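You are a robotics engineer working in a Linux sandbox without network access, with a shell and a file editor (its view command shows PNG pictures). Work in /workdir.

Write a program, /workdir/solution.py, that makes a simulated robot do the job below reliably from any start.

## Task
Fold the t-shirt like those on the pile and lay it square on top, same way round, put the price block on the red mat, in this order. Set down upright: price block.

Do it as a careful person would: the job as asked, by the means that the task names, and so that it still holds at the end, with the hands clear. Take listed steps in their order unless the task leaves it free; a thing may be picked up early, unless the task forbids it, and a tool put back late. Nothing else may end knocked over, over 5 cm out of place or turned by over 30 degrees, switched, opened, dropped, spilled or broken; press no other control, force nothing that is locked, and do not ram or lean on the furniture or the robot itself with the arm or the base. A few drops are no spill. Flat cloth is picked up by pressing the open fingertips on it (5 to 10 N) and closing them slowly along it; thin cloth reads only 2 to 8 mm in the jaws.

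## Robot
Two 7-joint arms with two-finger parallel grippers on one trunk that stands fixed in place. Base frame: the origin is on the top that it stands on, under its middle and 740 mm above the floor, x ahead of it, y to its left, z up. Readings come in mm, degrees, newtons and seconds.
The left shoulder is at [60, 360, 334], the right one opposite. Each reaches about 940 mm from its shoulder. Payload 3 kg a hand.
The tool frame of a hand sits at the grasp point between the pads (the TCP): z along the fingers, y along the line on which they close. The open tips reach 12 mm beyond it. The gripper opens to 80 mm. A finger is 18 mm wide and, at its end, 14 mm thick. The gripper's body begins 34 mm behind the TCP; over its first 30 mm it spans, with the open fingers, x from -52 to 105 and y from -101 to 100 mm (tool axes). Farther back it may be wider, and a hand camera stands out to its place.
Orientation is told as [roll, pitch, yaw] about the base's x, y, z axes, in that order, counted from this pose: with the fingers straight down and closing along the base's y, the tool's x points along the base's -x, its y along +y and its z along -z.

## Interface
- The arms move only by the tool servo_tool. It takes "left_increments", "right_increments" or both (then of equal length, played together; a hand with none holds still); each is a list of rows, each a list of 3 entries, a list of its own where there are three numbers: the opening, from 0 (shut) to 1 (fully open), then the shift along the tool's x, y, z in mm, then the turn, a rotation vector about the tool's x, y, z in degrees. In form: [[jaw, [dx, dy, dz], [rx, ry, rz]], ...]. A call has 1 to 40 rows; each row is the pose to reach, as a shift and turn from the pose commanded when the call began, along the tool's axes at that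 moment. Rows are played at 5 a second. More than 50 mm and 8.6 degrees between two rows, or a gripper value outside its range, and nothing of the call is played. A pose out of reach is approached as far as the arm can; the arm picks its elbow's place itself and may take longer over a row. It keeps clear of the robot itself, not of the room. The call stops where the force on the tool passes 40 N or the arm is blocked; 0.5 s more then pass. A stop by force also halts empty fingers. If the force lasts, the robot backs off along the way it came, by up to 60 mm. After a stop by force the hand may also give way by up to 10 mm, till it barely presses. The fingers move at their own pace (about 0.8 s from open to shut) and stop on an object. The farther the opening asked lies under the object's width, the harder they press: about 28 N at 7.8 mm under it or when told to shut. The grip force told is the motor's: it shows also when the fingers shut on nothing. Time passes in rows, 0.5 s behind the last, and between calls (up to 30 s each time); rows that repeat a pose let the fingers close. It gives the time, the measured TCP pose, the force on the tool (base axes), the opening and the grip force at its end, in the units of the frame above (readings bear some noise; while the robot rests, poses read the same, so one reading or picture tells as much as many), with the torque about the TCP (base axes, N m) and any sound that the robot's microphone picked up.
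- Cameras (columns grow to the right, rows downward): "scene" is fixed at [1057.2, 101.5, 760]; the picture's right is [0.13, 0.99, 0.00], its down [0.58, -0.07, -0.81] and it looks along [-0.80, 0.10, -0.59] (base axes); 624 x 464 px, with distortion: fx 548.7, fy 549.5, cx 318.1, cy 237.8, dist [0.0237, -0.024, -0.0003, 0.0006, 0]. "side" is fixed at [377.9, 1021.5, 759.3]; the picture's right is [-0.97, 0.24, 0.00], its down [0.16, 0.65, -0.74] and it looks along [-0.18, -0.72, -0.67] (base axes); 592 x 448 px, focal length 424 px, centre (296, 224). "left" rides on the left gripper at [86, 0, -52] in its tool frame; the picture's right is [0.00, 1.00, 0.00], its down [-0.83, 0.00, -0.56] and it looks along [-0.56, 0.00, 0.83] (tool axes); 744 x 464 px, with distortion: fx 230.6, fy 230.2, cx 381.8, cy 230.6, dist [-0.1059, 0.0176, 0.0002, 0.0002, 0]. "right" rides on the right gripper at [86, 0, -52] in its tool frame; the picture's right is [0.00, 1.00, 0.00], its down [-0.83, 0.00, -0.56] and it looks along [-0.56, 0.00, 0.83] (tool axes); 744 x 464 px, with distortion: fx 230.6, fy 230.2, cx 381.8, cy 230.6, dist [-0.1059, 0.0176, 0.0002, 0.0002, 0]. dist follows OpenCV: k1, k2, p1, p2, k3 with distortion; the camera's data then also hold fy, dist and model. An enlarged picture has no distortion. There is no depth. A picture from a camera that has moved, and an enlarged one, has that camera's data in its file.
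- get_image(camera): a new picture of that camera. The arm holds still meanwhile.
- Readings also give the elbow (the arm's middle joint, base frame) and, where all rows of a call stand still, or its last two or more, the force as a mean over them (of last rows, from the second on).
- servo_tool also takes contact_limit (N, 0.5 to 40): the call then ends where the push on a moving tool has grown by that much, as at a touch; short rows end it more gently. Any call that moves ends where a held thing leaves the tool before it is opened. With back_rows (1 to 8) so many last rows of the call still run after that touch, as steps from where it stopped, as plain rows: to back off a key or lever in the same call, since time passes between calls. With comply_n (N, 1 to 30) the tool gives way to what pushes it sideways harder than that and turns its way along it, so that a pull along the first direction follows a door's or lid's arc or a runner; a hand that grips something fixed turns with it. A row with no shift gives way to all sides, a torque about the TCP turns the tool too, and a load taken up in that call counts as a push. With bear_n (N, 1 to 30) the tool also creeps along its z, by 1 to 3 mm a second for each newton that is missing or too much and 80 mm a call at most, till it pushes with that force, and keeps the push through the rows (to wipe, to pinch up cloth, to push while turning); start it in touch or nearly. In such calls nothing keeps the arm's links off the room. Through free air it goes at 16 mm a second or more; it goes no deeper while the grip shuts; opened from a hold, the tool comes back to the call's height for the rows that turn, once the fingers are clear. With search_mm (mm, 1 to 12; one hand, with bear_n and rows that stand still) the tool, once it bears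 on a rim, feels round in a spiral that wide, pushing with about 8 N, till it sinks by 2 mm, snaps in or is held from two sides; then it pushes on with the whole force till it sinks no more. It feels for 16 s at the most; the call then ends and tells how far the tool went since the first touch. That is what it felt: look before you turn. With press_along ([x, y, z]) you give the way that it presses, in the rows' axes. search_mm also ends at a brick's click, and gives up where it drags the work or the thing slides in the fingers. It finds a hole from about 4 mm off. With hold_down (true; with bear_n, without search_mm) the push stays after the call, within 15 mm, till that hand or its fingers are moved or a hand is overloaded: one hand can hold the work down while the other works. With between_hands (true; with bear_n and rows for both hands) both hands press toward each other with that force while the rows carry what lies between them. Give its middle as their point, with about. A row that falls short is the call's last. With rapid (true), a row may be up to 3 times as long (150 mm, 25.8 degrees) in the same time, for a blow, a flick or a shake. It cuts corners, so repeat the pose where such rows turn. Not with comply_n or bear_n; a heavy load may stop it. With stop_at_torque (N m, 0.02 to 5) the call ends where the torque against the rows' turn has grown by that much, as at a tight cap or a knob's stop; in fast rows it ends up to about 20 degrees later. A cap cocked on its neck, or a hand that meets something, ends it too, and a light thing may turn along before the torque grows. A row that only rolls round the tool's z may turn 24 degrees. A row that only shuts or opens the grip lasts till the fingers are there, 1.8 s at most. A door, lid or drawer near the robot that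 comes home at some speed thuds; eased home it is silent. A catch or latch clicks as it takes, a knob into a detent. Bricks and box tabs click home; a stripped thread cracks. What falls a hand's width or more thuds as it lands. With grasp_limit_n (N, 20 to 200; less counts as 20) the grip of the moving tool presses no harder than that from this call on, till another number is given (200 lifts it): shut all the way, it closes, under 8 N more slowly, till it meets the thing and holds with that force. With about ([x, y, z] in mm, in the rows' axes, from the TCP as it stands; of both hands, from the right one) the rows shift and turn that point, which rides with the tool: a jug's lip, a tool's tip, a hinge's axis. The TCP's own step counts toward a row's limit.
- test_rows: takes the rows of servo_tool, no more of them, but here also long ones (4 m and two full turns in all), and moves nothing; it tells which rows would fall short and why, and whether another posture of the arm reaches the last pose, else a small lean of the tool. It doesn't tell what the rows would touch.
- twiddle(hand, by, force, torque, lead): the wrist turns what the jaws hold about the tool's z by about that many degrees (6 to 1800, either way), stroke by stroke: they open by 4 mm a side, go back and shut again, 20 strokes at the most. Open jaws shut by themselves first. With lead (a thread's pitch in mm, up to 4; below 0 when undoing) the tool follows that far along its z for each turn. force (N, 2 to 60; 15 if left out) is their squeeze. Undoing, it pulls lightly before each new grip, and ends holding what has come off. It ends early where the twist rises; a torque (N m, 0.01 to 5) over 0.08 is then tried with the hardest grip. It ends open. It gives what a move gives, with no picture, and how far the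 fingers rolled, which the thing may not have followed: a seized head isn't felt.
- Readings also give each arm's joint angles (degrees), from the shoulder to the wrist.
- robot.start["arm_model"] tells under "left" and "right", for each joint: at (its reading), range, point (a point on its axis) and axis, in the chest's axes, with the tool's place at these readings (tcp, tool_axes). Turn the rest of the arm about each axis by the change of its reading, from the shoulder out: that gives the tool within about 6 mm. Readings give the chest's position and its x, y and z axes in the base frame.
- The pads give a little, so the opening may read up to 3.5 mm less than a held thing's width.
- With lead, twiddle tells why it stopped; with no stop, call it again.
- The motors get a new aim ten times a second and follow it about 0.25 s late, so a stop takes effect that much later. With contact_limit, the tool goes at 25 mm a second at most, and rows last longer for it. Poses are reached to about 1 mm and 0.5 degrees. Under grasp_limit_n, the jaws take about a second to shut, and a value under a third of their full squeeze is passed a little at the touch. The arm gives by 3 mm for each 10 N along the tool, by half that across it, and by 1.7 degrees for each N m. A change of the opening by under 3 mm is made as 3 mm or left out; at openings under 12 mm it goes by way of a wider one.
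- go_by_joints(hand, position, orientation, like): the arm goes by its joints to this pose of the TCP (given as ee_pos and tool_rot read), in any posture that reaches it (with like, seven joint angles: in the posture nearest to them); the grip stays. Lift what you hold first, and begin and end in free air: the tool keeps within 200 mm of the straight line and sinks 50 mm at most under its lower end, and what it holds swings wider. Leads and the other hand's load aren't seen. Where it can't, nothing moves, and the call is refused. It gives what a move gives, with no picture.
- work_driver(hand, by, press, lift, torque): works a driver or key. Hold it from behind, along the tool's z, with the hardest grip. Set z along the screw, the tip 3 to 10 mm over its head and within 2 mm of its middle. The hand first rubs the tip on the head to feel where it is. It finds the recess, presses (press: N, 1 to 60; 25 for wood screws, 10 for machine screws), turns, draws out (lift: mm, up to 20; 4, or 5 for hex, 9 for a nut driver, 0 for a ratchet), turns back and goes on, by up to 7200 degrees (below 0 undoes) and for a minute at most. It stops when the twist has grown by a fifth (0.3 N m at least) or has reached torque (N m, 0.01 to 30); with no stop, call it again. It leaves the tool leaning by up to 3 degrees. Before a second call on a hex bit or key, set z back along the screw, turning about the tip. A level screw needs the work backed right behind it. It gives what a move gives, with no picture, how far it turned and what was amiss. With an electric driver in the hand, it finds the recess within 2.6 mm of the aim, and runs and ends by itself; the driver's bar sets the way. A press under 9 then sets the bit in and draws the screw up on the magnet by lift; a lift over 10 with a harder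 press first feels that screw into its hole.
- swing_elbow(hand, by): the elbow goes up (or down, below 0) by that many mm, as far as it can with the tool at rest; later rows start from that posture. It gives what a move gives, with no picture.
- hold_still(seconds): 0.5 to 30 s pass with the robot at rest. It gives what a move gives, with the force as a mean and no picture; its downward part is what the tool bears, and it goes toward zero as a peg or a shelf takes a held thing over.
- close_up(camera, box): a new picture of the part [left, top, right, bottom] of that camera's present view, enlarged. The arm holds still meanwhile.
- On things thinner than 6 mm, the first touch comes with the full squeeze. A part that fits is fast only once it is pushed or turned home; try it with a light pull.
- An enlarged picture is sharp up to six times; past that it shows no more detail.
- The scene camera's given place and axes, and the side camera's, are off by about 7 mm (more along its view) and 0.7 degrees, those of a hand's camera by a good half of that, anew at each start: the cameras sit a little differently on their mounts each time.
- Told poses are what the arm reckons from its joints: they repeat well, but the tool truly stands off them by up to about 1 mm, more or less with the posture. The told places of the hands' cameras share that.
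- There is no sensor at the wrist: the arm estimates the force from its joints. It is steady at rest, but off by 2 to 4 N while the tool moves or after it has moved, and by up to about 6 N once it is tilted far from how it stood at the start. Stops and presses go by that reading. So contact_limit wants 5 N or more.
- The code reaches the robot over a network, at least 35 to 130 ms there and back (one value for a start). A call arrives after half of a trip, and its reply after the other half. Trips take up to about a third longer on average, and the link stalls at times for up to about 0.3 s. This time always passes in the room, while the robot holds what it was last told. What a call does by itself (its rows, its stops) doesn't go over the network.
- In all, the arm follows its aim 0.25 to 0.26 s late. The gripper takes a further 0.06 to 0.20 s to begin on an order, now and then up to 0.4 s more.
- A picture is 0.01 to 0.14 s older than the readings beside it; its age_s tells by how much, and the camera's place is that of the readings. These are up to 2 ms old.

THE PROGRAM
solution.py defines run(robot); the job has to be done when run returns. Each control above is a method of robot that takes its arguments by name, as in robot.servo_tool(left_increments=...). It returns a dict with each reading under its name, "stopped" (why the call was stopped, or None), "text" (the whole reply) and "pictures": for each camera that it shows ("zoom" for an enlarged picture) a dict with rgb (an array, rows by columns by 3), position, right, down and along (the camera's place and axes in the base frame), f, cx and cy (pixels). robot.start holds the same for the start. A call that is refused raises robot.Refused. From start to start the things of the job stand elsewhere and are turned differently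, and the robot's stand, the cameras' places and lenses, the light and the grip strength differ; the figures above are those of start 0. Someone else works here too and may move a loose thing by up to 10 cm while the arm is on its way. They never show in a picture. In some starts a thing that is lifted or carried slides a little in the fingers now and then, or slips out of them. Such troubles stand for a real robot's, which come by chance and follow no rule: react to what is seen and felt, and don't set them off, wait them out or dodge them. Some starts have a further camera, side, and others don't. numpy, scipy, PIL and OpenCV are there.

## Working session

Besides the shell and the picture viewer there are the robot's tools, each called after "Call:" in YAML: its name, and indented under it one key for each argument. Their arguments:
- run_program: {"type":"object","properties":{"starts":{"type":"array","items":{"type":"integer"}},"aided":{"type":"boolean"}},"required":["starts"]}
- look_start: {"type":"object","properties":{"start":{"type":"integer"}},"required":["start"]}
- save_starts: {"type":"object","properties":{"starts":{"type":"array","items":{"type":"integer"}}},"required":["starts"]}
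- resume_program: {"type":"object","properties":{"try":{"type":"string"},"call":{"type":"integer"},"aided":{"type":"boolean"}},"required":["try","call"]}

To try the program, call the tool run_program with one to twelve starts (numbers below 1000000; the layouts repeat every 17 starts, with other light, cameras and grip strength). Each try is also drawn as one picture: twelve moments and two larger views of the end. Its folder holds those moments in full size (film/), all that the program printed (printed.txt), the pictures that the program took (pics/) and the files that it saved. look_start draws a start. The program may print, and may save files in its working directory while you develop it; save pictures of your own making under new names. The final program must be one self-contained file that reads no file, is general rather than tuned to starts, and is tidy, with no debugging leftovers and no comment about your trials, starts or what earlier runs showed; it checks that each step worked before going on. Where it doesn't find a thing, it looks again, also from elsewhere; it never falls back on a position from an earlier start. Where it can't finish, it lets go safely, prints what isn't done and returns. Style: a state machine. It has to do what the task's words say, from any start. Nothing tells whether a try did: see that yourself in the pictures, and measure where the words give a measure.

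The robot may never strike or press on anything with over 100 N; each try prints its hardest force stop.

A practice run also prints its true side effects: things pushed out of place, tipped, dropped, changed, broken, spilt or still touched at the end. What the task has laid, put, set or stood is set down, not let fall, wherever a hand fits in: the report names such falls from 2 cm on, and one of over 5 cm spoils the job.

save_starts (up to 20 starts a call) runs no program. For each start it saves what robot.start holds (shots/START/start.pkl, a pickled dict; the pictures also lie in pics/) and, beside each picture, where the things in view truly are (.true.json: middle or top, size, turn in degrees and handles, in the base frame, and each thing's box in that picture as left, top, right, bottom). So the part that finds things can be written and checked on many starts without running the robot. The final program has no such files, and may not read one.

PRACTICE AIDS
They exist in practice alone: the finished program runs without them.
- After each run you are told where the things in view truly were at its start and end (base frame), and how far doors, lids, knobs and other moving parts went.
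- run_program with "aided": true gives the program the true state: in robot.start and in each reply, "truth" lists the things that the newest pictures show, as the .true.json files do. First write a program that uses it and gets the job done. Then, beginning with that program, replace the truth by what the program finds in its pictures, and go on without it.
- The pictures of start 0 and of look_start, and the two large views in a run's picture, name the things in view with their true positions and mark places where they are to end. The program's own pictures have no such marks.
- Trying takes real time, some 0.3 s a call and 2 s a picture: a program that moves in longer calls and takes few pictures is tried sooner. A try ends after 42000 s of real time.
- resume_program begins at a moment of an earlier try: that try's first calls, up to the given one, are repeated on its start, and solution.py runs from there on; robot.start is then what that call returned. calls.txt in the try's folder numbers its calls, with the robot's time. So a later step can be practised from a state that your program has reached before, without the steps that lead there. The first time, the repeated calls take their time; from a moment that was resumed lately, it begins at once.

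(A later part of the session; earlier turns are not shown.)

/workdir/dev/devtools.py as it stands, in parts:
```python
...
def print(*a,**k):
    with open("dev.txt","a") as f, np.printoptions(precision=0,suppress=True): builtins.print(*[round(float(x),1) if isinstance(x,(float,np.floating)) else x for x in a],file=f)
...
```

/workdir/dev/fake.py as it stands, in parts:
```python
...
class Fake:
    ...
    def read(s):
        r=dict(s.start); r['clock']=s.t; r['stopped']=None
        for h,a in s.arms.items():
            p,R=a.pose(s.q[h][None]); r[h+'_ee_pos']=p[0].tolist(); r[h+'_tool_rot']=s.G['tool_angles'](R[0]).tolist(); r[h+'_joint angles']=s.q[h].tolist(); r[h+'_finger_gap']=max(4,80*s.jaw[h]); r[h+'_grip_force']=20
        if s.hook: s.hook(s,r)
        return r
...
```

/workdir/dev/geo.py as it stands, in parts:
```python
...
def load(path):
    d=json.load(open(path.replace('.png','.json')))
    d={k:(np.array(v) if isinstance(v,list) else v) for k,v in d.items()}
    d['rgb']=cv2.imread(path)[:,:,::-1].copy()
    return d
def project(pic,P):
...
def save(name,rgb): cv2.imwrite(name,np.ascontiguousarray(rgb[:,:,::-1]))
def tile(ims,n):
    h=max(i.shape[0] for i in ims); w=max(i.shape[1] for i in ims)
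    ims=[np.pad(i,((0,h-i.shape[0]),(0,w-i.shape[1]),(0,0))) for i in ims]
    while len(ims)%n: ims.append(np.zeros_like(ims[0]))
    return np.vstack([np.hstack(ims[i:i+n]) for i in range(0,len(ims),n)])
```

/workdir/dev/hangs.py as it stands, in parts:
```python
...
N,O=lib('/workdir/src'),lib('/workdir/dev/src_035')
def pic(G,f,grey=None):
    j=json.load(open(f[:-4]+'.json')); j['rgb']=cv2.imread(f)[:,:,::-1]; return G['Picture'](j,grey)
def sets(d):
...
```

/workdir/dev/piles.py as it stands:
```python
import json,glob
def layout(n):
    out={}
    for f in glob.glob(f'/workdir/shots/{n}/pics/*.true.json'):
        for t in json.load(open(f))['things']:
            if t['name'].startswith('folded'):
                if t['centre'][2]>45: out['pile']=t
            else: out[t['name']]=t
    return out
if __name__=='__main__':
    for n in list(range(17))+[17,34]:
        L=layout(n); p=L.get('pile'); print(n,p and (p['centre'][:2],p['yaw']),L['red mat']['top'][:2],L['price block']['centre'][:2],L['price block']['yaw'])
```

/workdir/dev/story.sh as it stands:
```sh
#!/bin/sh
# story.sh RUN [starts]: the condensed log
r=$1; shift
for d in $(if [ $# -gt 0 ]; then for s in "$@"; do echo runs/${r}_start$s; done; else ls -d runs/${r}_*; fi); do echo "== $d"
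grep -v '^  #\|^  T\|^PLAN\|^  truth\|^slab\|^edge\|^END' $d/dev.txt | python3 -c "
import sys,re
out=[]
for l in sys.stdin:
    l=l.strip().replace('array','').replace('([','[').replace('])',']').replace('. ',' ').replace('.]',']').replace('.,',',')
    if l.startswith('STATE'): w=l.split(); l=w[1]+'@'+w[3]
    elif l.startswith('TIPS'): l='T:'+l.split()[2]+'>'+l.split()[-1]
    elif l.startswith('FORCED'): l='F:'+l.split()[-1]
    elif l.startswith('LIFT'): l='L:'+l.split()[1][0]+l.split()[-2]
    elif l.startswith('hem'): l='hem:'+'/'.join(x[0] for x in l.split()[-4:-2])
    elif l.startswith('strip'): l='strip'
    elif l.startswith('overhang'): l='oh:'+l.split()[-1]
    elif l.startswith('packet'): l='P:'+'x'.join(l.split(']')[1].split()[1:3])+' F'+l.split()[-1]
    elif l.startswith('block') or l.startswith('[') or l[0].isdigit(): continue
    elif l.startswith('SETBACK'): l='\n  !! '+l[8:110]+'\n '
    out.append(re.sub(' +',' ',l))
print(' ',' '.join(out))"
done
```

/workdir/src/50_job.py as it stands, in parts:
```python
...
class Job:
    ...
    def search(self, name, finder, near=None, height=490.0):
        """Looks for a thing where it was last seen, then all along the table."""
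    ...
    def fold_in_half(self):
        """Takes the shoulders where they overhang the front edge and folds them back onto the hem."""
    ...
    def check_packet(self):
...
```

View /tmp/s.png

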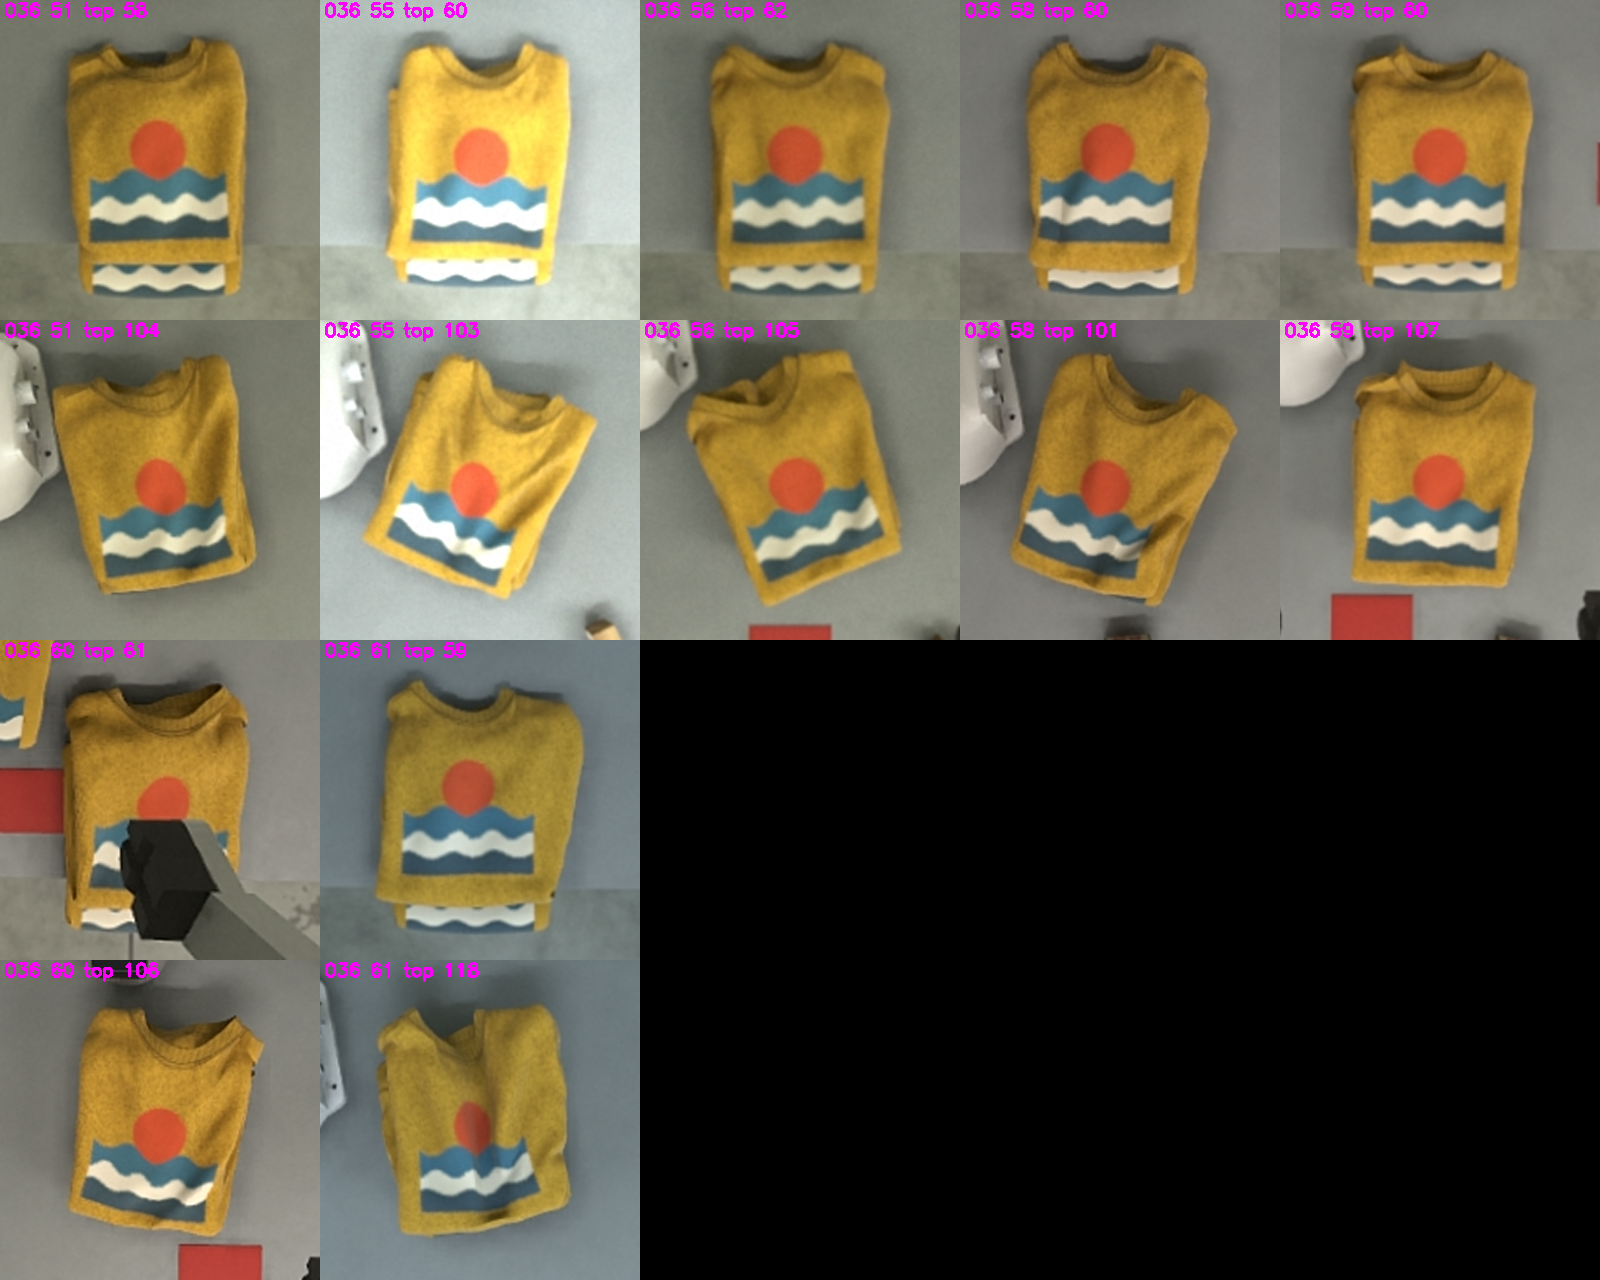

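```bash
cd /workdir/dev && grep -h '^strip\|^overhang' ../runs/036_*/dev.txt | cut -c1-200; python3 states.py 036 lay_flat,measure_shirt,fold_in_half,check_packet "starts=[52,61,51,56]" "most=4" "n=4" "res=1.7"
```

```text
strip [37.  8.] 1.7 424.5 [80. 82. 81. 80. 81. 80. 79. 78. 77. 78. 75. 72.] [78. 81. 82. 81. 80. 79. 80. 79. 80. 81. 80. 79.]
overhang [-432.   24.   38.   26.   22.   24.   36.   35.   11.] max 44.0 median 28.0
strip [ 51. -22.] 8.8 421.8 [67. 85. 88. 89. 91. 88. 87. 85. 82. 78. 73. 66.] [62. 96. 85. 86. 90. 89. 88. 90. 93. 95. 96. 81.]
overhang [ 26.  41.  31.  34.  38.  48.  41.  27. -28.] max 48.0 median 37.5
strip [51. -4.] 2.6 414.3 [75. 79. 82. 84. 84. 85. 85. 84. 82. 82. 79. 71.] [78. 80. 82. 83. 85. 84. 84. 84. 85. 87. 82. 56.]
overhang [14. 28. 27. 26. 29. 35. 45. 32.  8.] max 45.0 median 30.0
strip [52. -4.] 2.1 412.2 [67. 80. 82. 85. 84. 82. 83. 82. 83. 79. 76. 73.] [78. 81. 83. 82. 83. 85. 84. 79. 79. 78. 75. 54.]
overhang [  -6.   31.   42.   38.   38.   42.   54.   47. -432.] max 54.0 median 41.0
strip [101.   4.] 3.6 407.3 [62. 76. 78. 80. 80. 80. 78. 77. 75. 73. 71. 67.] [75. 77. 79. 79. 79. 80. 80. 80. 80. 80. 80. 77.]
overhang [  13.   36.   44.   40.   38.   41.   46.   39. -482.] max 51.0 median 40.0
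strip [105.  -3.] 4.1 402.4 [69. 79. 80. 82. 79. 79. 76. 74. 73. 71. 66. 57.] [76. 80. 81. 80. 78. 79. 77. 78. 78. 77. 77.  0.]
overhang [  24.   41.   43.   42.   41.   45.   53.   27. -482.] max 53.0 median 42.5
strip [106.  -1.] 1.5 408.5 [72. 79. 81. 80. 81. 80. 81. 80. 81. 80. 79. 74.] [79. 80. 81. 81. 80. 79. 78. 77. 76. 73. 70.  0.]
overhang [-482.   33.   46.   44.   43.   46.   54.   53.   30.] max 61.0 median 44.0
strip [103.  17.] -6.2 409.5 [70. 76. 76. 76. 78. 79. 81. 81. 83. 89. 88. 86.] [ 0. 72. 76. 78. 80. 79. 77. 73. 69. 67. 64. 54.]
overhang [-482.    8.   33.   38.   31.   35.   42.   52.   37.] max 53.0 median 35.0
strip [105.  -6.] 3.7 410.4 [71. 83. 83. 85. 84. 86. 86. 86. 85. 83. 79. 74.] [72. 84. 83. 83. 85. 85. 86. 86. 86. 84. 80. 43.]
overhang [14. 32. 45. 36. 37. 43. 53. 47. 19.] max 53.0 median 40.0
```

View /tmp/s.png

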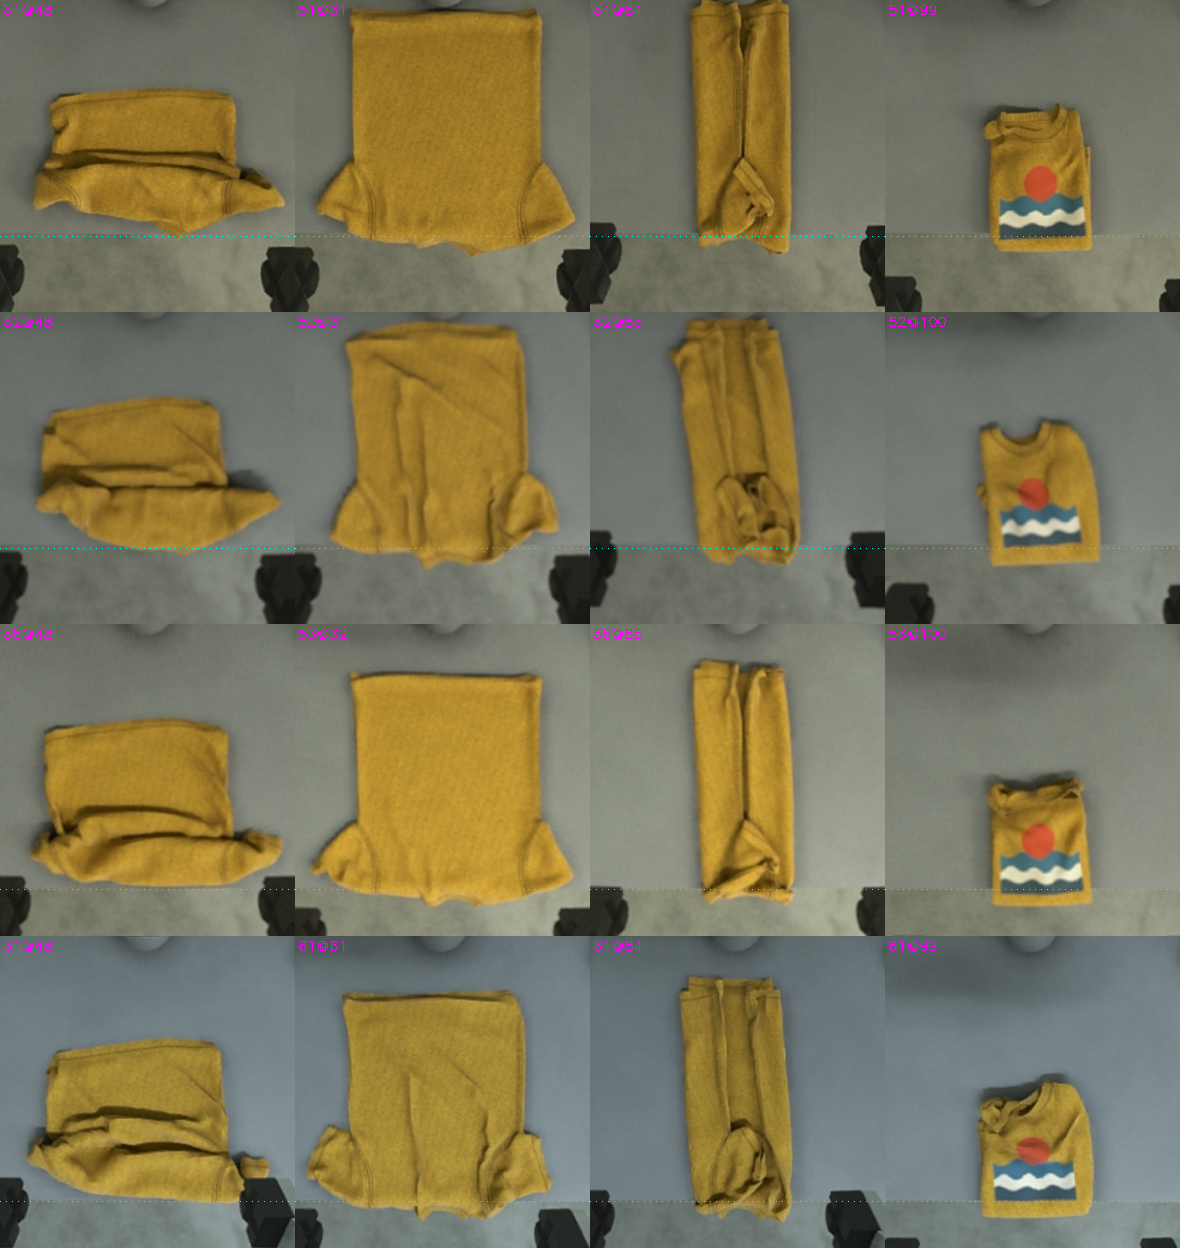

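```bash
cd /workdir && cat > /tmp/ff.py <<'E'
import glob,re,numpy as np,sys
sys.path.insert(0,'/workdir/dev')
rows=[]
for d in sorted(sum([glob.glob('/workdir/runs/%s_*'%r) for r in ('033','034','035','036')],[])):
    t=open(d+'/dev.txt').read()
    m=re.search(r'felt ([\d.]+)',t)
    if not m: continue
    e=float(m.group(1))
    for s in re.finditer(r'STATE fold_in_half(.*?)STATE check_packet(.*?)\npacket (.*)',t,re.S):
        a,b=s.group(1),s.group(2); p=s.group(3).split('\n')[0]
        tr=re.findall(r'truth (\[\[.*?\]\]) (\[.*?\]) (\d+)',a); tb=re.findall(r'truth (\[\[.*?\]\]) (\[.*?\]) (\d+)',b)
        st=re.search(r'strip \[\s*([-\d.]+)\s+([-\d.]+)\s*\] ([-\d.]+) ([-\d.]+)',a)
        if not tr or not st: continue
        F=p.split()[-1]; L=p.split(']')[1].split()[1:3]
        c,n=np.array(eval(tr[0][0])),np.array(eval(tr[0][1]))
        c2,n2=(np.array(eval(tb[0][0])),np.array(eval(tb[0][1]))) if tb else (c*0,n*0)
        gaps=re.findall(r'gap ([\d.]+)/[1-9]',a)
        print(d[-11:],'on-table %.0f'%(e-float(st.group(1))),'yaw',st.group(3),'neck',n[0]-int(e),n[2],'hem',c[:2,0]-int(e),'->',c2[:2,0]-int(e),'neck after',n2[0]-int(e),'F',F,'LxW',L,gaps[-8:-6],gaps[-4:-2])
E
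python3 /tmp/ff.py
```

```text
035_start34 on-table 378 yaw 0.9 neck 23 -11 hem [-368 -367] -> [-156 -158] neck after -186 F 106.3 LxW ['222.6', '171.2'] [] ['5.2', '5.0']
035_start35 on-table 374 yaw 4.0 neck 21 -16 hem [-368 -367] -> [-144 -146] neck after -181 F 111.0 LxW ['231.5', '180.2'] [] ['3.5', '6.0']
035_start36 on-table 368 yaw 2.2 neck 19 -38 hem [-326 -354] -> [-101 -132] neck after -133 F 128.9 LxW ['219.5', '179.9'] [] ['3.4', '6.5']
035_start38 on-table 392 yaw 3.6 neck 16 -14 hem [-380 -370] -> [-152 -148] neck after -190 F 106.6 LxW ['233.8', '172.6'] [] ['3.5', '5.5']
035_start41 on-table 379 yaw 2.2 neck 23 -26 hem [-370 -363] -> [-148 -142] neck after -173 F 104.0 LxW ['234.8', '162.4'] [] ['6.1', '4.9']
035_start47 on-table 379 yaw 4.1 neck 22 -29 hem [-367 -365] -> [-140 -137] neck after -172 F 109.5 LxW ['233.6', '166.3'] [] ['3.5', '6.2']
035_start50 on-table 379 yaw 1.6 neck 16 -18 hem [-350 -383] -> [-146 -162] neck after -178 F 95.1 LxW ['222.6', '167.3'] [] ['2.7', '4.2']
036_start51 on-table 395 yaw 1.7 neck 15 -22 hem [-373 -371] -> [-141 -136] neck after -199 F 112.2 LxW ['242.3', '170.9'] [] ['3.6', '4.1']
036_start52 on-table 381 yaw 8.8 neck 27 -10 hem [-353 -356] -> [-124 -124] neck after -181 F 127.9 LxW ['248.7', '193.8'] [] ['2.0', '4.6']
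036_start53 on-table 381 yaw 2.6 neck 20 -14 hem [-366 -341] -> [-154 -149] neck after -184 F 102.1 LxW ['227.3', '173.7'] [] ['3.0', '6.7']
036_start55 on-table 380 yaw 2.1 neck 24 -21 hem [-370 -365] -> [-154 -150] neck after -175 F 92.7 LxW ['210.9', '168.7'] [] ['2.4', '6.6']
036_start56 on-table 381 yaw 3.6 neck 23 -29 hem [-366 -357] -> [-141 -129] neck after -137 F 106.5 LxW ['208.0', '164.3'] [] ['5.0', '7.3']
036_start58 on-table 377 yaw 4.1 neck 23 -33 hem [-366 -354] -> [-148 -138] neck after -152 F 112.1 LxW ['213.7', '162.5'] [] ['3.4', '6.4']
036_start59 on-table 376 yaw 1.5 neck 22 -30 hem [-370 -375] -> [-150 -154] neck after -189 F 106.7 LxW ['235.3', '164.7'] [] ['5.6', '7.3']
036_start60 on-table 379 yaw -6.2 neck 18 -23 hem [-352 -371] -> [-134 -160] neck after -186 F 106.5 LxW ['223.4', '164.1'] [] ['5.6', '4.3']
036_start61 on-table 377 yaw 3.7 neck 21 -21 hem [-365 -356] -> [-143 -132] neck after -170 F 110.4 LxW ['225.7', '186.4'] [] ['3.2', '5.1']
```

```bash
cd /workdir/dev && ./story.sh 2>/dev/null; cd /workdir; dev/story.sh 036 53 54 57 | cut -c1-1200; cat dev/hangs.py
```

```text
== runs/036_start53
  survey@0 lift_heap@20 L:rsleeve3(37) take_tip@30 T:sleeve3(22)>sleeve2(11) T:sleeve3(24)>sleeve2(15) spread_hem@44 lay_flat@48 hem:T/F measure_shirt@61 flat [64 -1] 0.1 299.0 305.0 402.0 sleeves 210.0 215.0 fold_left_side@65 fold_right_side@74 fold_in_half@85 strip oh:30.0 check_packet@100 P:227.3x173.7 F102.1 
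 !! check_packet FORCED
  start_over@106 L:rhem0(64) take_tip@116 T:sleeve3(93)>hem1(20) spread_hem@124 take_tip@129 T:hem1(17)>sleeve3(7) T:hem1(16)>sleeve3(15) take_tip@150 T:hem1(16)>sleeve3(20) spread_hem@165 take_tip@170 T:sleeve3(29)>hem1(7) T:sleeve3(29)>hem1(17) spread_hem@190 lay_flat@194 hem:F/T spread_hem@206 lay_flat@210 hem:T/F measure_shirt@223 flat [68 6] 2.5 313.0 317.0 400.1 sleeves 210.0 209.0 fold_left_side@227 UNDONE ['lay it square on the pile', 'put the price block on the red mat']
== runs/036_start54
  survey@0 lift_heap@20 L:rsleeve3(35) take_tip@30 T:sleeve3(13)>sleeve2(9) T:sleeve3(13)>sleeve2(11) spread_hem@44 lay_flat@48 hem:T/F measure_shirt@61 flat [72 9] -1.5 305.0 310.0 389.3 sleeves 223.0 188.0 fold_left_side@65 fold_right_side@74 fold_in_half@85 
 !! fold_in_half FORCED
  start_over@89 L:rsleeve2(55) take_tip@101 T:sleeve2(26)>hem1(72) take_tip@110 T:sleeve2(27)>hem1(71) take_tip@120 T:sleeve2(26)>hem1(70) take_tip@129 T:sleeve2(27)>hem1(69) take_tip@138 
 !! take_tip no tip of the hanging shirt could be taken
  start_over@144 L:lsleeve3(11) take_tip@156 T:sleeve3(24)>hem0(94) spread_hem@165 take_tip@170 T:hem0(66)>sleeve3(144) take_tip@185 T:hem0(67)>sleeve3(146) take_tip@201 T:hem0(66)>sleeve3(144) take_tip@216 T:hem0(67)>sleeve3(142) spread_hem@230 lay_flat@234 hem:F/F 
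 !! lay_flat the hem does not lie free
  UNDONE ['fold the t-shirt', 'lay it square on the pile', 'put the price block on the red mat']
== runs/036_start57
  survey@0 lift_heap@20 L:rsleeve3(30) take_tip@30 T:sleeve3(17)>sleeve2(10) T:sleeve3(18)>sleeve2(10) spread_hem@44 lay_flat@48 hem:T/F measure_shirt@61 flat [82 12] 0.1 287.0 303.0 378.2 sleeves 191.0 216.0 fold_left_side@65 
 !! fold_left_side FORCED
  start_over@67 L:rsleeve3(13) take_tip@77 T:sleeve3(22)>hem1(3) T:sleeve3(22)>hem1(25) take_tip@98 T:sleeve3(23)>hem1(16) spread_hem@113 take_tip@118 T:hem1(17)>sleeve3(50) take_tip@133 T:hem1(17)>sleeve3(50) take_tip@149 T:hem1(18)>sleeve3(50) take_tip@164 T:hem1(17)>sleeve3(49) spread_hem@178 take_tip@183 T:sleeve3(17)>hem1(1) T:sleeve3(17)>hem1(7) spread_hem@203 lay_flat@207 hem:F/T spread_hem@219 lay_flat@223 hem:T/F measure_shirt@236 flat [84 2] -0.6 305.0 313.0 367.9 sleeves 195.0 196.0 lay_flat@240 hem:T/F 
 !! lay_flat stopped in row 1 (left hand): the force on the tool passed its limit at 49 N (the readings ar
  start_over@254 L:lsleeve2(35) take_tip@265 T:sleeve2(19)>hem0(9) T:sleeve2(20)>hem0(15) spread_hem@286 take_tip@291 T:hem0(20)>sleeve2(34) spread_hem@305 lay_flat@309 hem:F/F 
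 !! lay_flat the hem does not lie free
  UNDONE ['fold the t-shirt', 'lay it square on the pile', 'put the price block on the red mat']
"""hangs.py RUN..: tips found by old and new code"""
import sys,glob,json,cv2,numpy as np
from spreads import calls
def lib(d):
    G={}; exec("".join(open(f).read() for f in sorted(glob.glob(d+'/[0-4]*.py'))),G); return G
N,O=lib('/workdir/src'),lib('/workdir/dev/src_035')
def pic(G,f,grey=None):
    j=json.load(open(f[:-4]+'.json')); j['rgb']=cv2.imread(f)[:,:,::-1]; return G['Picture'](j,grey)
def sets(d):
    cs=calls(d)
    for cam,oth in (('left','right'),('right','left')):
        idx=[n for n,c in enumerate(cs) if c[0]=='get_image' and c[1]['camera']==cam]
        fs=[f for f in sorted(glob.glob(d+'/pics/*_%s.png'%cam)) if '/000_' not in f]
        if not fs: continue
        grey=pic(N,fs[0]).grey; cur=[]
        for n,f in zip(idx,fs):
            r=cs[n][2]
            if abs(json.load(open(f[:-4]+'.json'))['along'][2]-0.33)<0.1:
                cur.append(f)
                if len(cur)==3:
                    last=[c[2] for c in cs[:n] if oth+'_ee_pos' in c[2]][-1]
                    t=[t for t in r.get('truth',[]) if t['name']=='yellow t-shirt']
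                    yield n,cur,grey,np.array(last[oth+'_ee_pos']),t and np.array(t[0]['own_corners']); cur=[]
if __name__=='__main__':
  same=0
  for run in sys.argv[1:]:
    for d in sorted(glob.glob('/workdir/runs/%s*'%run)):
        for n,fs,grey,holder,c in sets(d):
            a,b=[np.round(G['find_hanging_tips']([pic(G,f,grey) for f in fs],holder)).astype(int).tolist() for G in (O,N)]
            if a==b: same+=1
            else: print(d[-7:],n,a,'->',b,'true',c[np.argmin(c[:,2])].round() if len(c) else '')
  print('same',same)
```

```bash
cd /workdir/dev && cat > /tmp/hh.py <<'E'
import sys; sys.path.insert(0,'/workdir/dev')
from hangs import *
from geo import tile,save
rows=[]
for s,wanted in ((52,(135,150)),(54,(101,110)),(54,(170,185)),(57,(118,133)),(57,(77,98)),(53,(129,150))):
    d='/workdir/runs/036_start%d'%s
    S=[x for x in sets(d) if wanted[0]<=x[0]<wanted[1]]
    n,fs,grey,holder,c=max(S,key=lambda x:x[0])
    for f in fs:
        p=pic(N,f,grey); im=p.rgb.astype(np.uint8).copy()
        tips=N['find_hanging_tips']([pic(N,f,grey) for f in fs],holder)
        for t in tips: cv2.circle(im,tuple(p.project(t).astype(int).tolist()),4,(0,255,255),1)
        for k,q in enumerate(c): cv2.putText(im,str(k),tuple(p.project(q).astype(int).tolist()),0,0.5,(255,0,255),1)
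        im=im[20:400,250:520].copy(); cv2.putText(im,'%d@%d'%(s,n),(3,14),0,0.5,(255,0,255),1); rows.append(im)
save('/tmp/s.png',tile(rows,6))
E
python3 /tmp/hh.py
```

```text
(no output)
```

View /tmp/s.png

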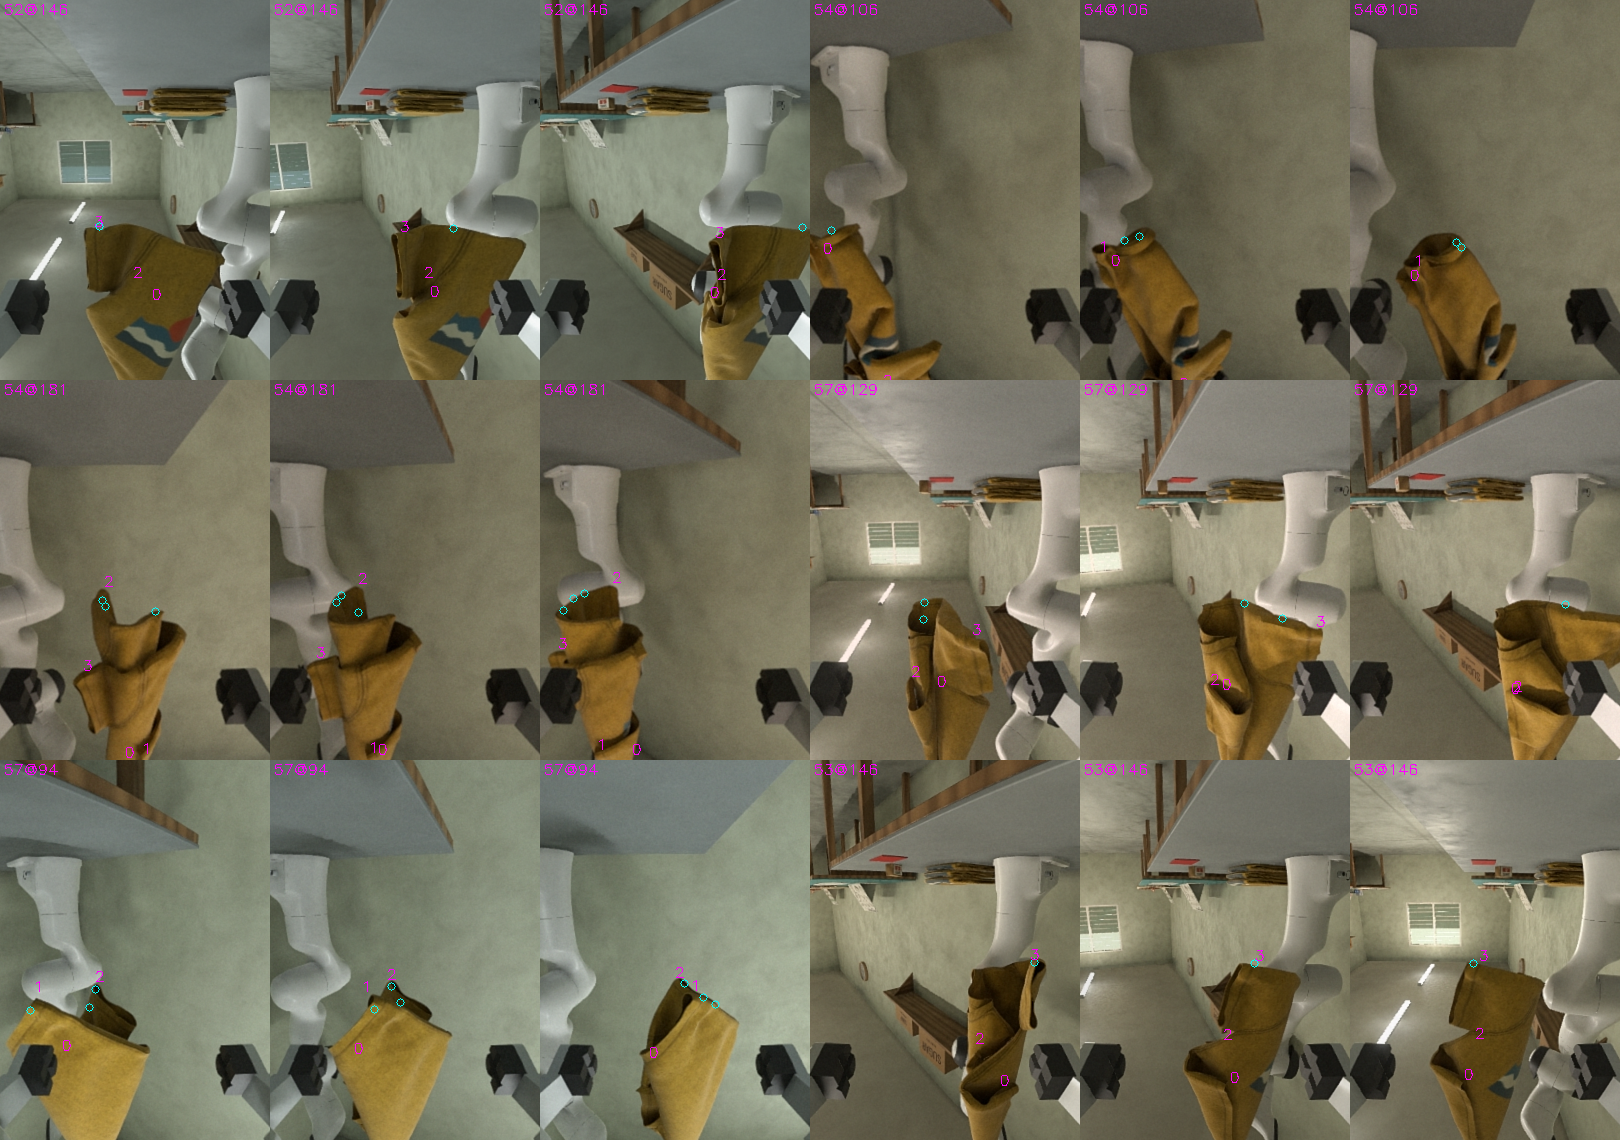

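```bash
cd /workdir && grep -h 'felt' runs/036_*/dev.txt | awk '{printf "%s/%s ", $3,$5}'; echo; grep -n -A12 'STATE measure_shirt call 236' runs/036_start57/dev.txt | cut -c1-170; cat dev/fakeD.py; sed -n 1,60p dev/fakeA.py; cat dev/fake.py | head -70
```

```text
480.0/482.2 428.0/431.8 429.0/432.3 437.0/431.6 439.0/431.8 435.0/432.1 483.0/481.9 447.0/433.0 485.0/481.6 486.0/482.1 484.0/482.0 488.0/481.6 
277:STATE measure_shirt call 236
278-  #237 go_by t=400 (+2.5, real 2) R [459, -360, 360] [0, 0, 0] F[0, 1, -2] gap 32.4/0.0 
279-  #238 go_by t=404 (+4.2, real 3) L [359, 0, 399] [0, 34, 0] F[1, 1, -2] gap 32.4/0.0 
280-  #239 servo t=406 (+1.4, real 1) L [359, 0, 399] [0, 34, 0] F[1, 0, -2] gap 79.9/0.1 
281-  truth [[91, -159, 2], [89, 140, 2], [429, 160, 1], [438, -176, 6]] [451, 1, -47] 23 0.8
282-flat [84.  2.] -0.6 305.0 313.0 367.9
283-sleeves 195.0 196.0
284-STATE lay_flat call 240
285-  #241 go_by t=407 (+1.2, real 1) L [313, 0, 399] [0, 34, 0] F[1, 0, -2] gap 79.9/0.0 
286-  truth [[91, -159, 2], [89, 140, 2], [429, 160, 1], [438, -176, 6]] [451, 1, -47] 23 0.8
287-hem [array([ 94., 149.]), array([  86., -151.])] True False 116260.0 None
288-PLAN lay_flat 1 {'l': 6, 'r': 7} l.joint4=3@[117, 120, 67] r.joint4=1@[110, -124, 67] between=5@[117, 120, 67]
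289-  #243 go_by t=413 (+5.8, real 3) L [117, 121, 67] [0, 15, -72] F[0, 1, -1] gap 79.9/0.1 
"""layout 9 with made-up sightings"""
from fake import *
from piles import layout
import time
G={}; exec(open('/workdir/solution.py').read(),G); G['print']=lambda *a:print('   ',*[x for x in a if isinstance(x,(str,int,dict))]) if a[0]=='PLAN' and (a[2]>-1 or a[1]!='shove') else 0; g=type('g',(),G)
n=9; L=layout(n); os.chdir('/tmp'); edge=L['red mat']['top'][0]+85
f=Fake(G,n); f.room.front_edge=edge; job=g.Job(f); job.edge=job.body.room.front_edge=edge
def rect(c,a,l,w):
    v=g.direction(a); u=g.leftward(v); return g.Box(np.array([np.array(c)+i*l/2*v+j*w/2*u for i,j in ((1,1),(1,-1),(-1,-1),(-1,1))]),a)
job.pile=job.home=pile=g.Slab(L['pile']['centre'][:2],L['pile']['yaw']-90,42); W=dict(slab=pile,block=rect(L['price block']['centre'][:2],L['price block']['yaw'],56,28))
rng=np.random.default_rng(int(sys.argv[1])); sd=float(sys.argv[2])
def fs(p,e,base,near=None):
    if base==21: s=g.Slab(job.pile.centre+sd*rng.normal(size=2),job.pile.angle+sd/3*rng.normal(),21); print('      pile',s.centre.round(),round(s.angle)); return s
    return W['slab'] if base else g.Slab(near-[3,0],0,0)
G['find_slab']=fs
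G['find_block']=lambda *a:W['block']; G['find_mat']=lambda *a:rect(L['red mat']['top'][:2],90,100,70)
pk=rect((edge+27-109,5),4,218,172); pk.sun=np.array([10,2]); pk.sun_to_fold=99; pk.sides=np.array([-80,80]); job.mat=G['find_mat']()
def check_packet(): return job.load_tray if job.tray.is_in_the_middle() else job.fetch_tray
def lift_heap():
    b=job.body; b.begin(b.plan({'right':[[g.Way(job.hanging_place('right'),g.tool(-30))]]})); b.move({'right':[g.Way(jaw=0)]}); job.holder='right'; return job.make_room()
def take_tip(): job.holder=None; job.body.move({'right':[g.Way(jaw=1)]}); job.packet=pk; return job.check_packet
job.check_packet=check_packet; job.lift_heap=lift_heap; job.take_tip=take_tip
offs=iter([[-42,0],[-44,3],[8,0]]); job.shirt_offset=lambda s:np.array(next(offs))
gap=job.body.gap
def fakegap(h):
    fr=sys._getframe(1)
    return 13 if fr.f_code.co_name=='ferry' else fr.f_locals['width'] if fr.f_code.co_name=='move_block' else gap(h)
job.body.gap=fakegap
mb=job.move_block
def move_block(b,goal,l): print('    block ->',goal.round()); mb(b,goal,l); W['block']=rect(goal,90,56,28)
job.move_block=move_block
state=job.clear_front
try:
  while state:
    name=state.__name__; t=time.time(); nx=state(); print(name,'%.1fs'%(time.time()-t)); job.repeats=job.repeats+1 if nx==state else 0; state=nx
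    if name=='slide_tray_out': W['slab']=g.Slab(pile.point(42),pile.angle,42)
except g.Setback as e: print('    SETBACK',state.__name__,e)
print(job.undone)
"""fakeA.py N EDGE: runs the cloth states with made-up sightings, to check the kinematics"""
from fake import *
from piles import layout
G={}; exec(open('/workdir/solution.py').read(),G); G['print']=lambda *a:print('   ',*a) if a[0]=='PLAN' else 0; g=type('g',(),G)
n=int(sys.argv[1]); edge=float(sys.argv[2]); L=layout(n or 17); os.chdir('/tmp')
f=Fake(G,n); f.room.front_edge=edge; job=g.Job(f); job.edge=job.body.room.front_edge=edge
def rect(c,a,l,w):
    v=g.direction(a); u=g.leftward(v); return np.array([np.array(c)+i*l/2*v+j*w/2*u for i,j in ((1,1),(1,-1),(-1,-1),(-1,1))])
def patch(*polys,sun=None):
    grid=g.Grid((0,600),(-650,400)); m=np.zeros(grid.xy.shape[:2],np.uint8)
    for p in polys: g.cv2.fillPoly(m,[((p-grid.origin)/2)[:,::-1].astype(np.int32)],1)
    p=g.Patch(grid,m>0); p.sun=sun; return p
job.pile=job.home=g.Slab(L['pile']['centre'][:2],L['pile']['yaw']-90,42)
t=L['yellow t-shirt']; c=np.array(t['centre'][:2]); s3=np.array(t['own_corners'][3][:2]); o=g.unit(s3-c)
ref=g.heading(o); G['find_sleeves']=lambda *a:[(c+132*g.direction(ref+3),g.direction(ref+3)),(c+114*g.direction(ref-149),g.direction(ref-153))]
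def tips(p,h):
    s=g.SIDE[g.OTHER[job.holder]]; return [h+[-30,-30*s,-380],h+[40,-60*s,-370]] if len(p)==3 and not job.__dict__.pop('spun',0) else [h+[20,45*s,-380],h+[-40,20*s,-370]]
G['find_hanging_tips']=tips
sp=job.spin
def spin(*a): job.spun=1; sp(*a)
job.spin=spin
hem=edge-360; job.peek=lambda s:job.look_down(np.array([edge+230,0]),300.0)
strip=patch(rect((hem+205,0),0,410,176)); packet=patch(rect((edge+22-109,0),0,218,180),sun=1)
shapes={'lift_heap':patch(rect(c,0,200,220),rect(c+[0,100],0,50,120)),'lay_flat':patch(rect((310,-10),-6,200,295)),'measure_shirt':patch(rect((hem+200,0),0,400,298),rect((hem+310,0),0,120,405)),'fold_in_half':strip}
def go(state,stop):
    while state!=stop:
        G['find_shirt']=lambda *a,k=state.__name__:shapes[k]
        job.tries[state]+=1; state=state()
go(job.lift_heap,job.check_packet)
for shapes['start_over'] in (strip,packet):
    print('restart'); job.layout=1; job.repeats=int(shapes['start_over'] is packet); G['find_hanging_tips']=lambda p,h:[t-[0,0,120] for t in tips(p,h)]; go(job.start_over,job.lay_flat)
"""Kinematic stand-in for the robot, to catch crashes and clearance trouble offline."""
import pickle, json, sys, os, numpy as np
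class Refused(Exception): pass
class Fake:
    Refused=Refused
    def __init__(s,G,n,truth=None):
        s.G=G; s.start=pickle.load(open(f'/workdir/shots/{n}/start.pkl','rb'))
        s.start['truth']=json.load(open(f'/workdir/shots/{n}/pics/000_scene.true.json'))['things']
        s.arms={h:G['Arm'](s.start['arm_model'][h],np.array(s.start['chest position']),s.start['chest axes']) for h in G['HANDS']}
        s.room=G['Room'](s.arms); s.q={h:np.array(s.start[h+'_joint angles']) for h in s.arms}; s.jaw={h:1.0 for h in s.arms}; s.t=0; s.hook=truth
    def read(s):
        r=dict(s.start); r['clock']=s.t; r['stopped']=None
        for h,a in s.arms.items():
            p,R=a.pose(s.q[h][None]); r[h+'_ee_pos']=p[0].tolist(); r[h+'_tool_rot']=s.G['tool_angles'](R[0]).tolist(); r[h+'_joint angles']=s.q[h].tolist(); r[h+'_finger_gap']=max(4,80*s.jaw[h]); r[h+'_grip_force']=20
        if s.hook: s.hook(s,r)
        return r
    def check(s,qs):
        n=max(len(v) for v in qs.values()); full={h:qs.get(h,np.tile(s.q[h],(n,1))) for h in s.arms}
        c={h:s.room.clearance(h,qs[h]).min() for h in qs}; c['between']=s.room.between(full).min()
        if min(c.values())<10: print('     !! clearance',{k:round(v) for k,v in c.items()})
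        for h in qs: s.q[h]=qs[h][-1]
    def servo_tool(s,**kw):
        Rot=s.G['Rotation']; qs={}
        for h,a in s.arms.items():
            rows=kw.get(h+'_increments')
            if not rows: continue
            p,R=a.pose(s.q[h][None]); P=np.array([p[0]+R[0]@r[1] for r in rows]); A=np.array([R[0]@Rot.from_rotvec(r[2],degrees=True).as_matrix() for r in rows])
            q,m=a.follow(s.q[h][None],P[None],A[None]); qs[h]=q[0]; s.jaw[h]=rows[-1][0]; n=len(rows)
            if m[0]>4: print('     !! miss',h,m[0])
        s.check(qs); s.t+=0.2*n+0.5; return s.read()
    def go_by_joints(s,hand,position,orientation,like):
        s.check({hand:np.linspace(s.q[hand],like,20)}); s.t+=3; return s.read()
    def get_image(s,camera): r=s.read(); r["pictures"]=s.start["pictures"]; return r
    def close_up(s,camera,box): r=s.read(); r['pictures']={'zoom':s.start['pictures'][camera]}; return r
    def hold_still(s,seconds): s.t+=seconds; return s.read()
if __name__=='__main__':
    G={}; exec(open('/workdir/solution.py').read(),G); os.chdir('/tmp')
    def hook(s,r):
        held=[h for h in s.arms if s.jaw[h]==0 and r[h+'_ee_pos'][2]>300]
        if held:
            p=np.array(r[held[0]+'_ee_pos']); sd=G['SIDE'][held[0]]
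            t=dict(r['truth'][0]); t['own_corners']=[(p+[0,-70*sd,-d]).tolist() for d in (290,430,420,0)]; r['truth']=[t]
    f=Fake(G,int(sys.argv[1]),hook)
    if len(sys.argv)>2: f.start["truth"][0].update(eval(sys.argv[2]))
    G["run"](f)
```

```bash
cd /workdir/dev && cat > /tmp/le.py <<'E'
import sys,glob,json; sys.path.insert(0,'/workdir/dev')
from geo import *
ims={}
for d in sorted(glob.glob('/workdir/runs/03[3-6]_*')):
    s=int(d.split('start')[-1])
    for f in sorted(glob.glob(d+'/pics/*_left.json')):
        j=json.load(open(f))
        if abs(j['position'][1]-620)<6 and abs(j['position'][2]-490)<6 and abs(j['position'][0]-300)<8:
            im=cv2.resize(load(f[:-5]+'.png')['rgb'],None,fx=0.5,fy=0.5,interpolation=cv2.INTER_AREA); cv2.putText(im,'%d (%d)'%(s%17,s),(3,14),0,0.5,(255,0,255),1); ims[s%17]=im; break
save('/tmp/s.png',tile([ims[k] for k in sorted(ims)],4))
E
python3 /tmp/le.py
```

```text
(no output)
```

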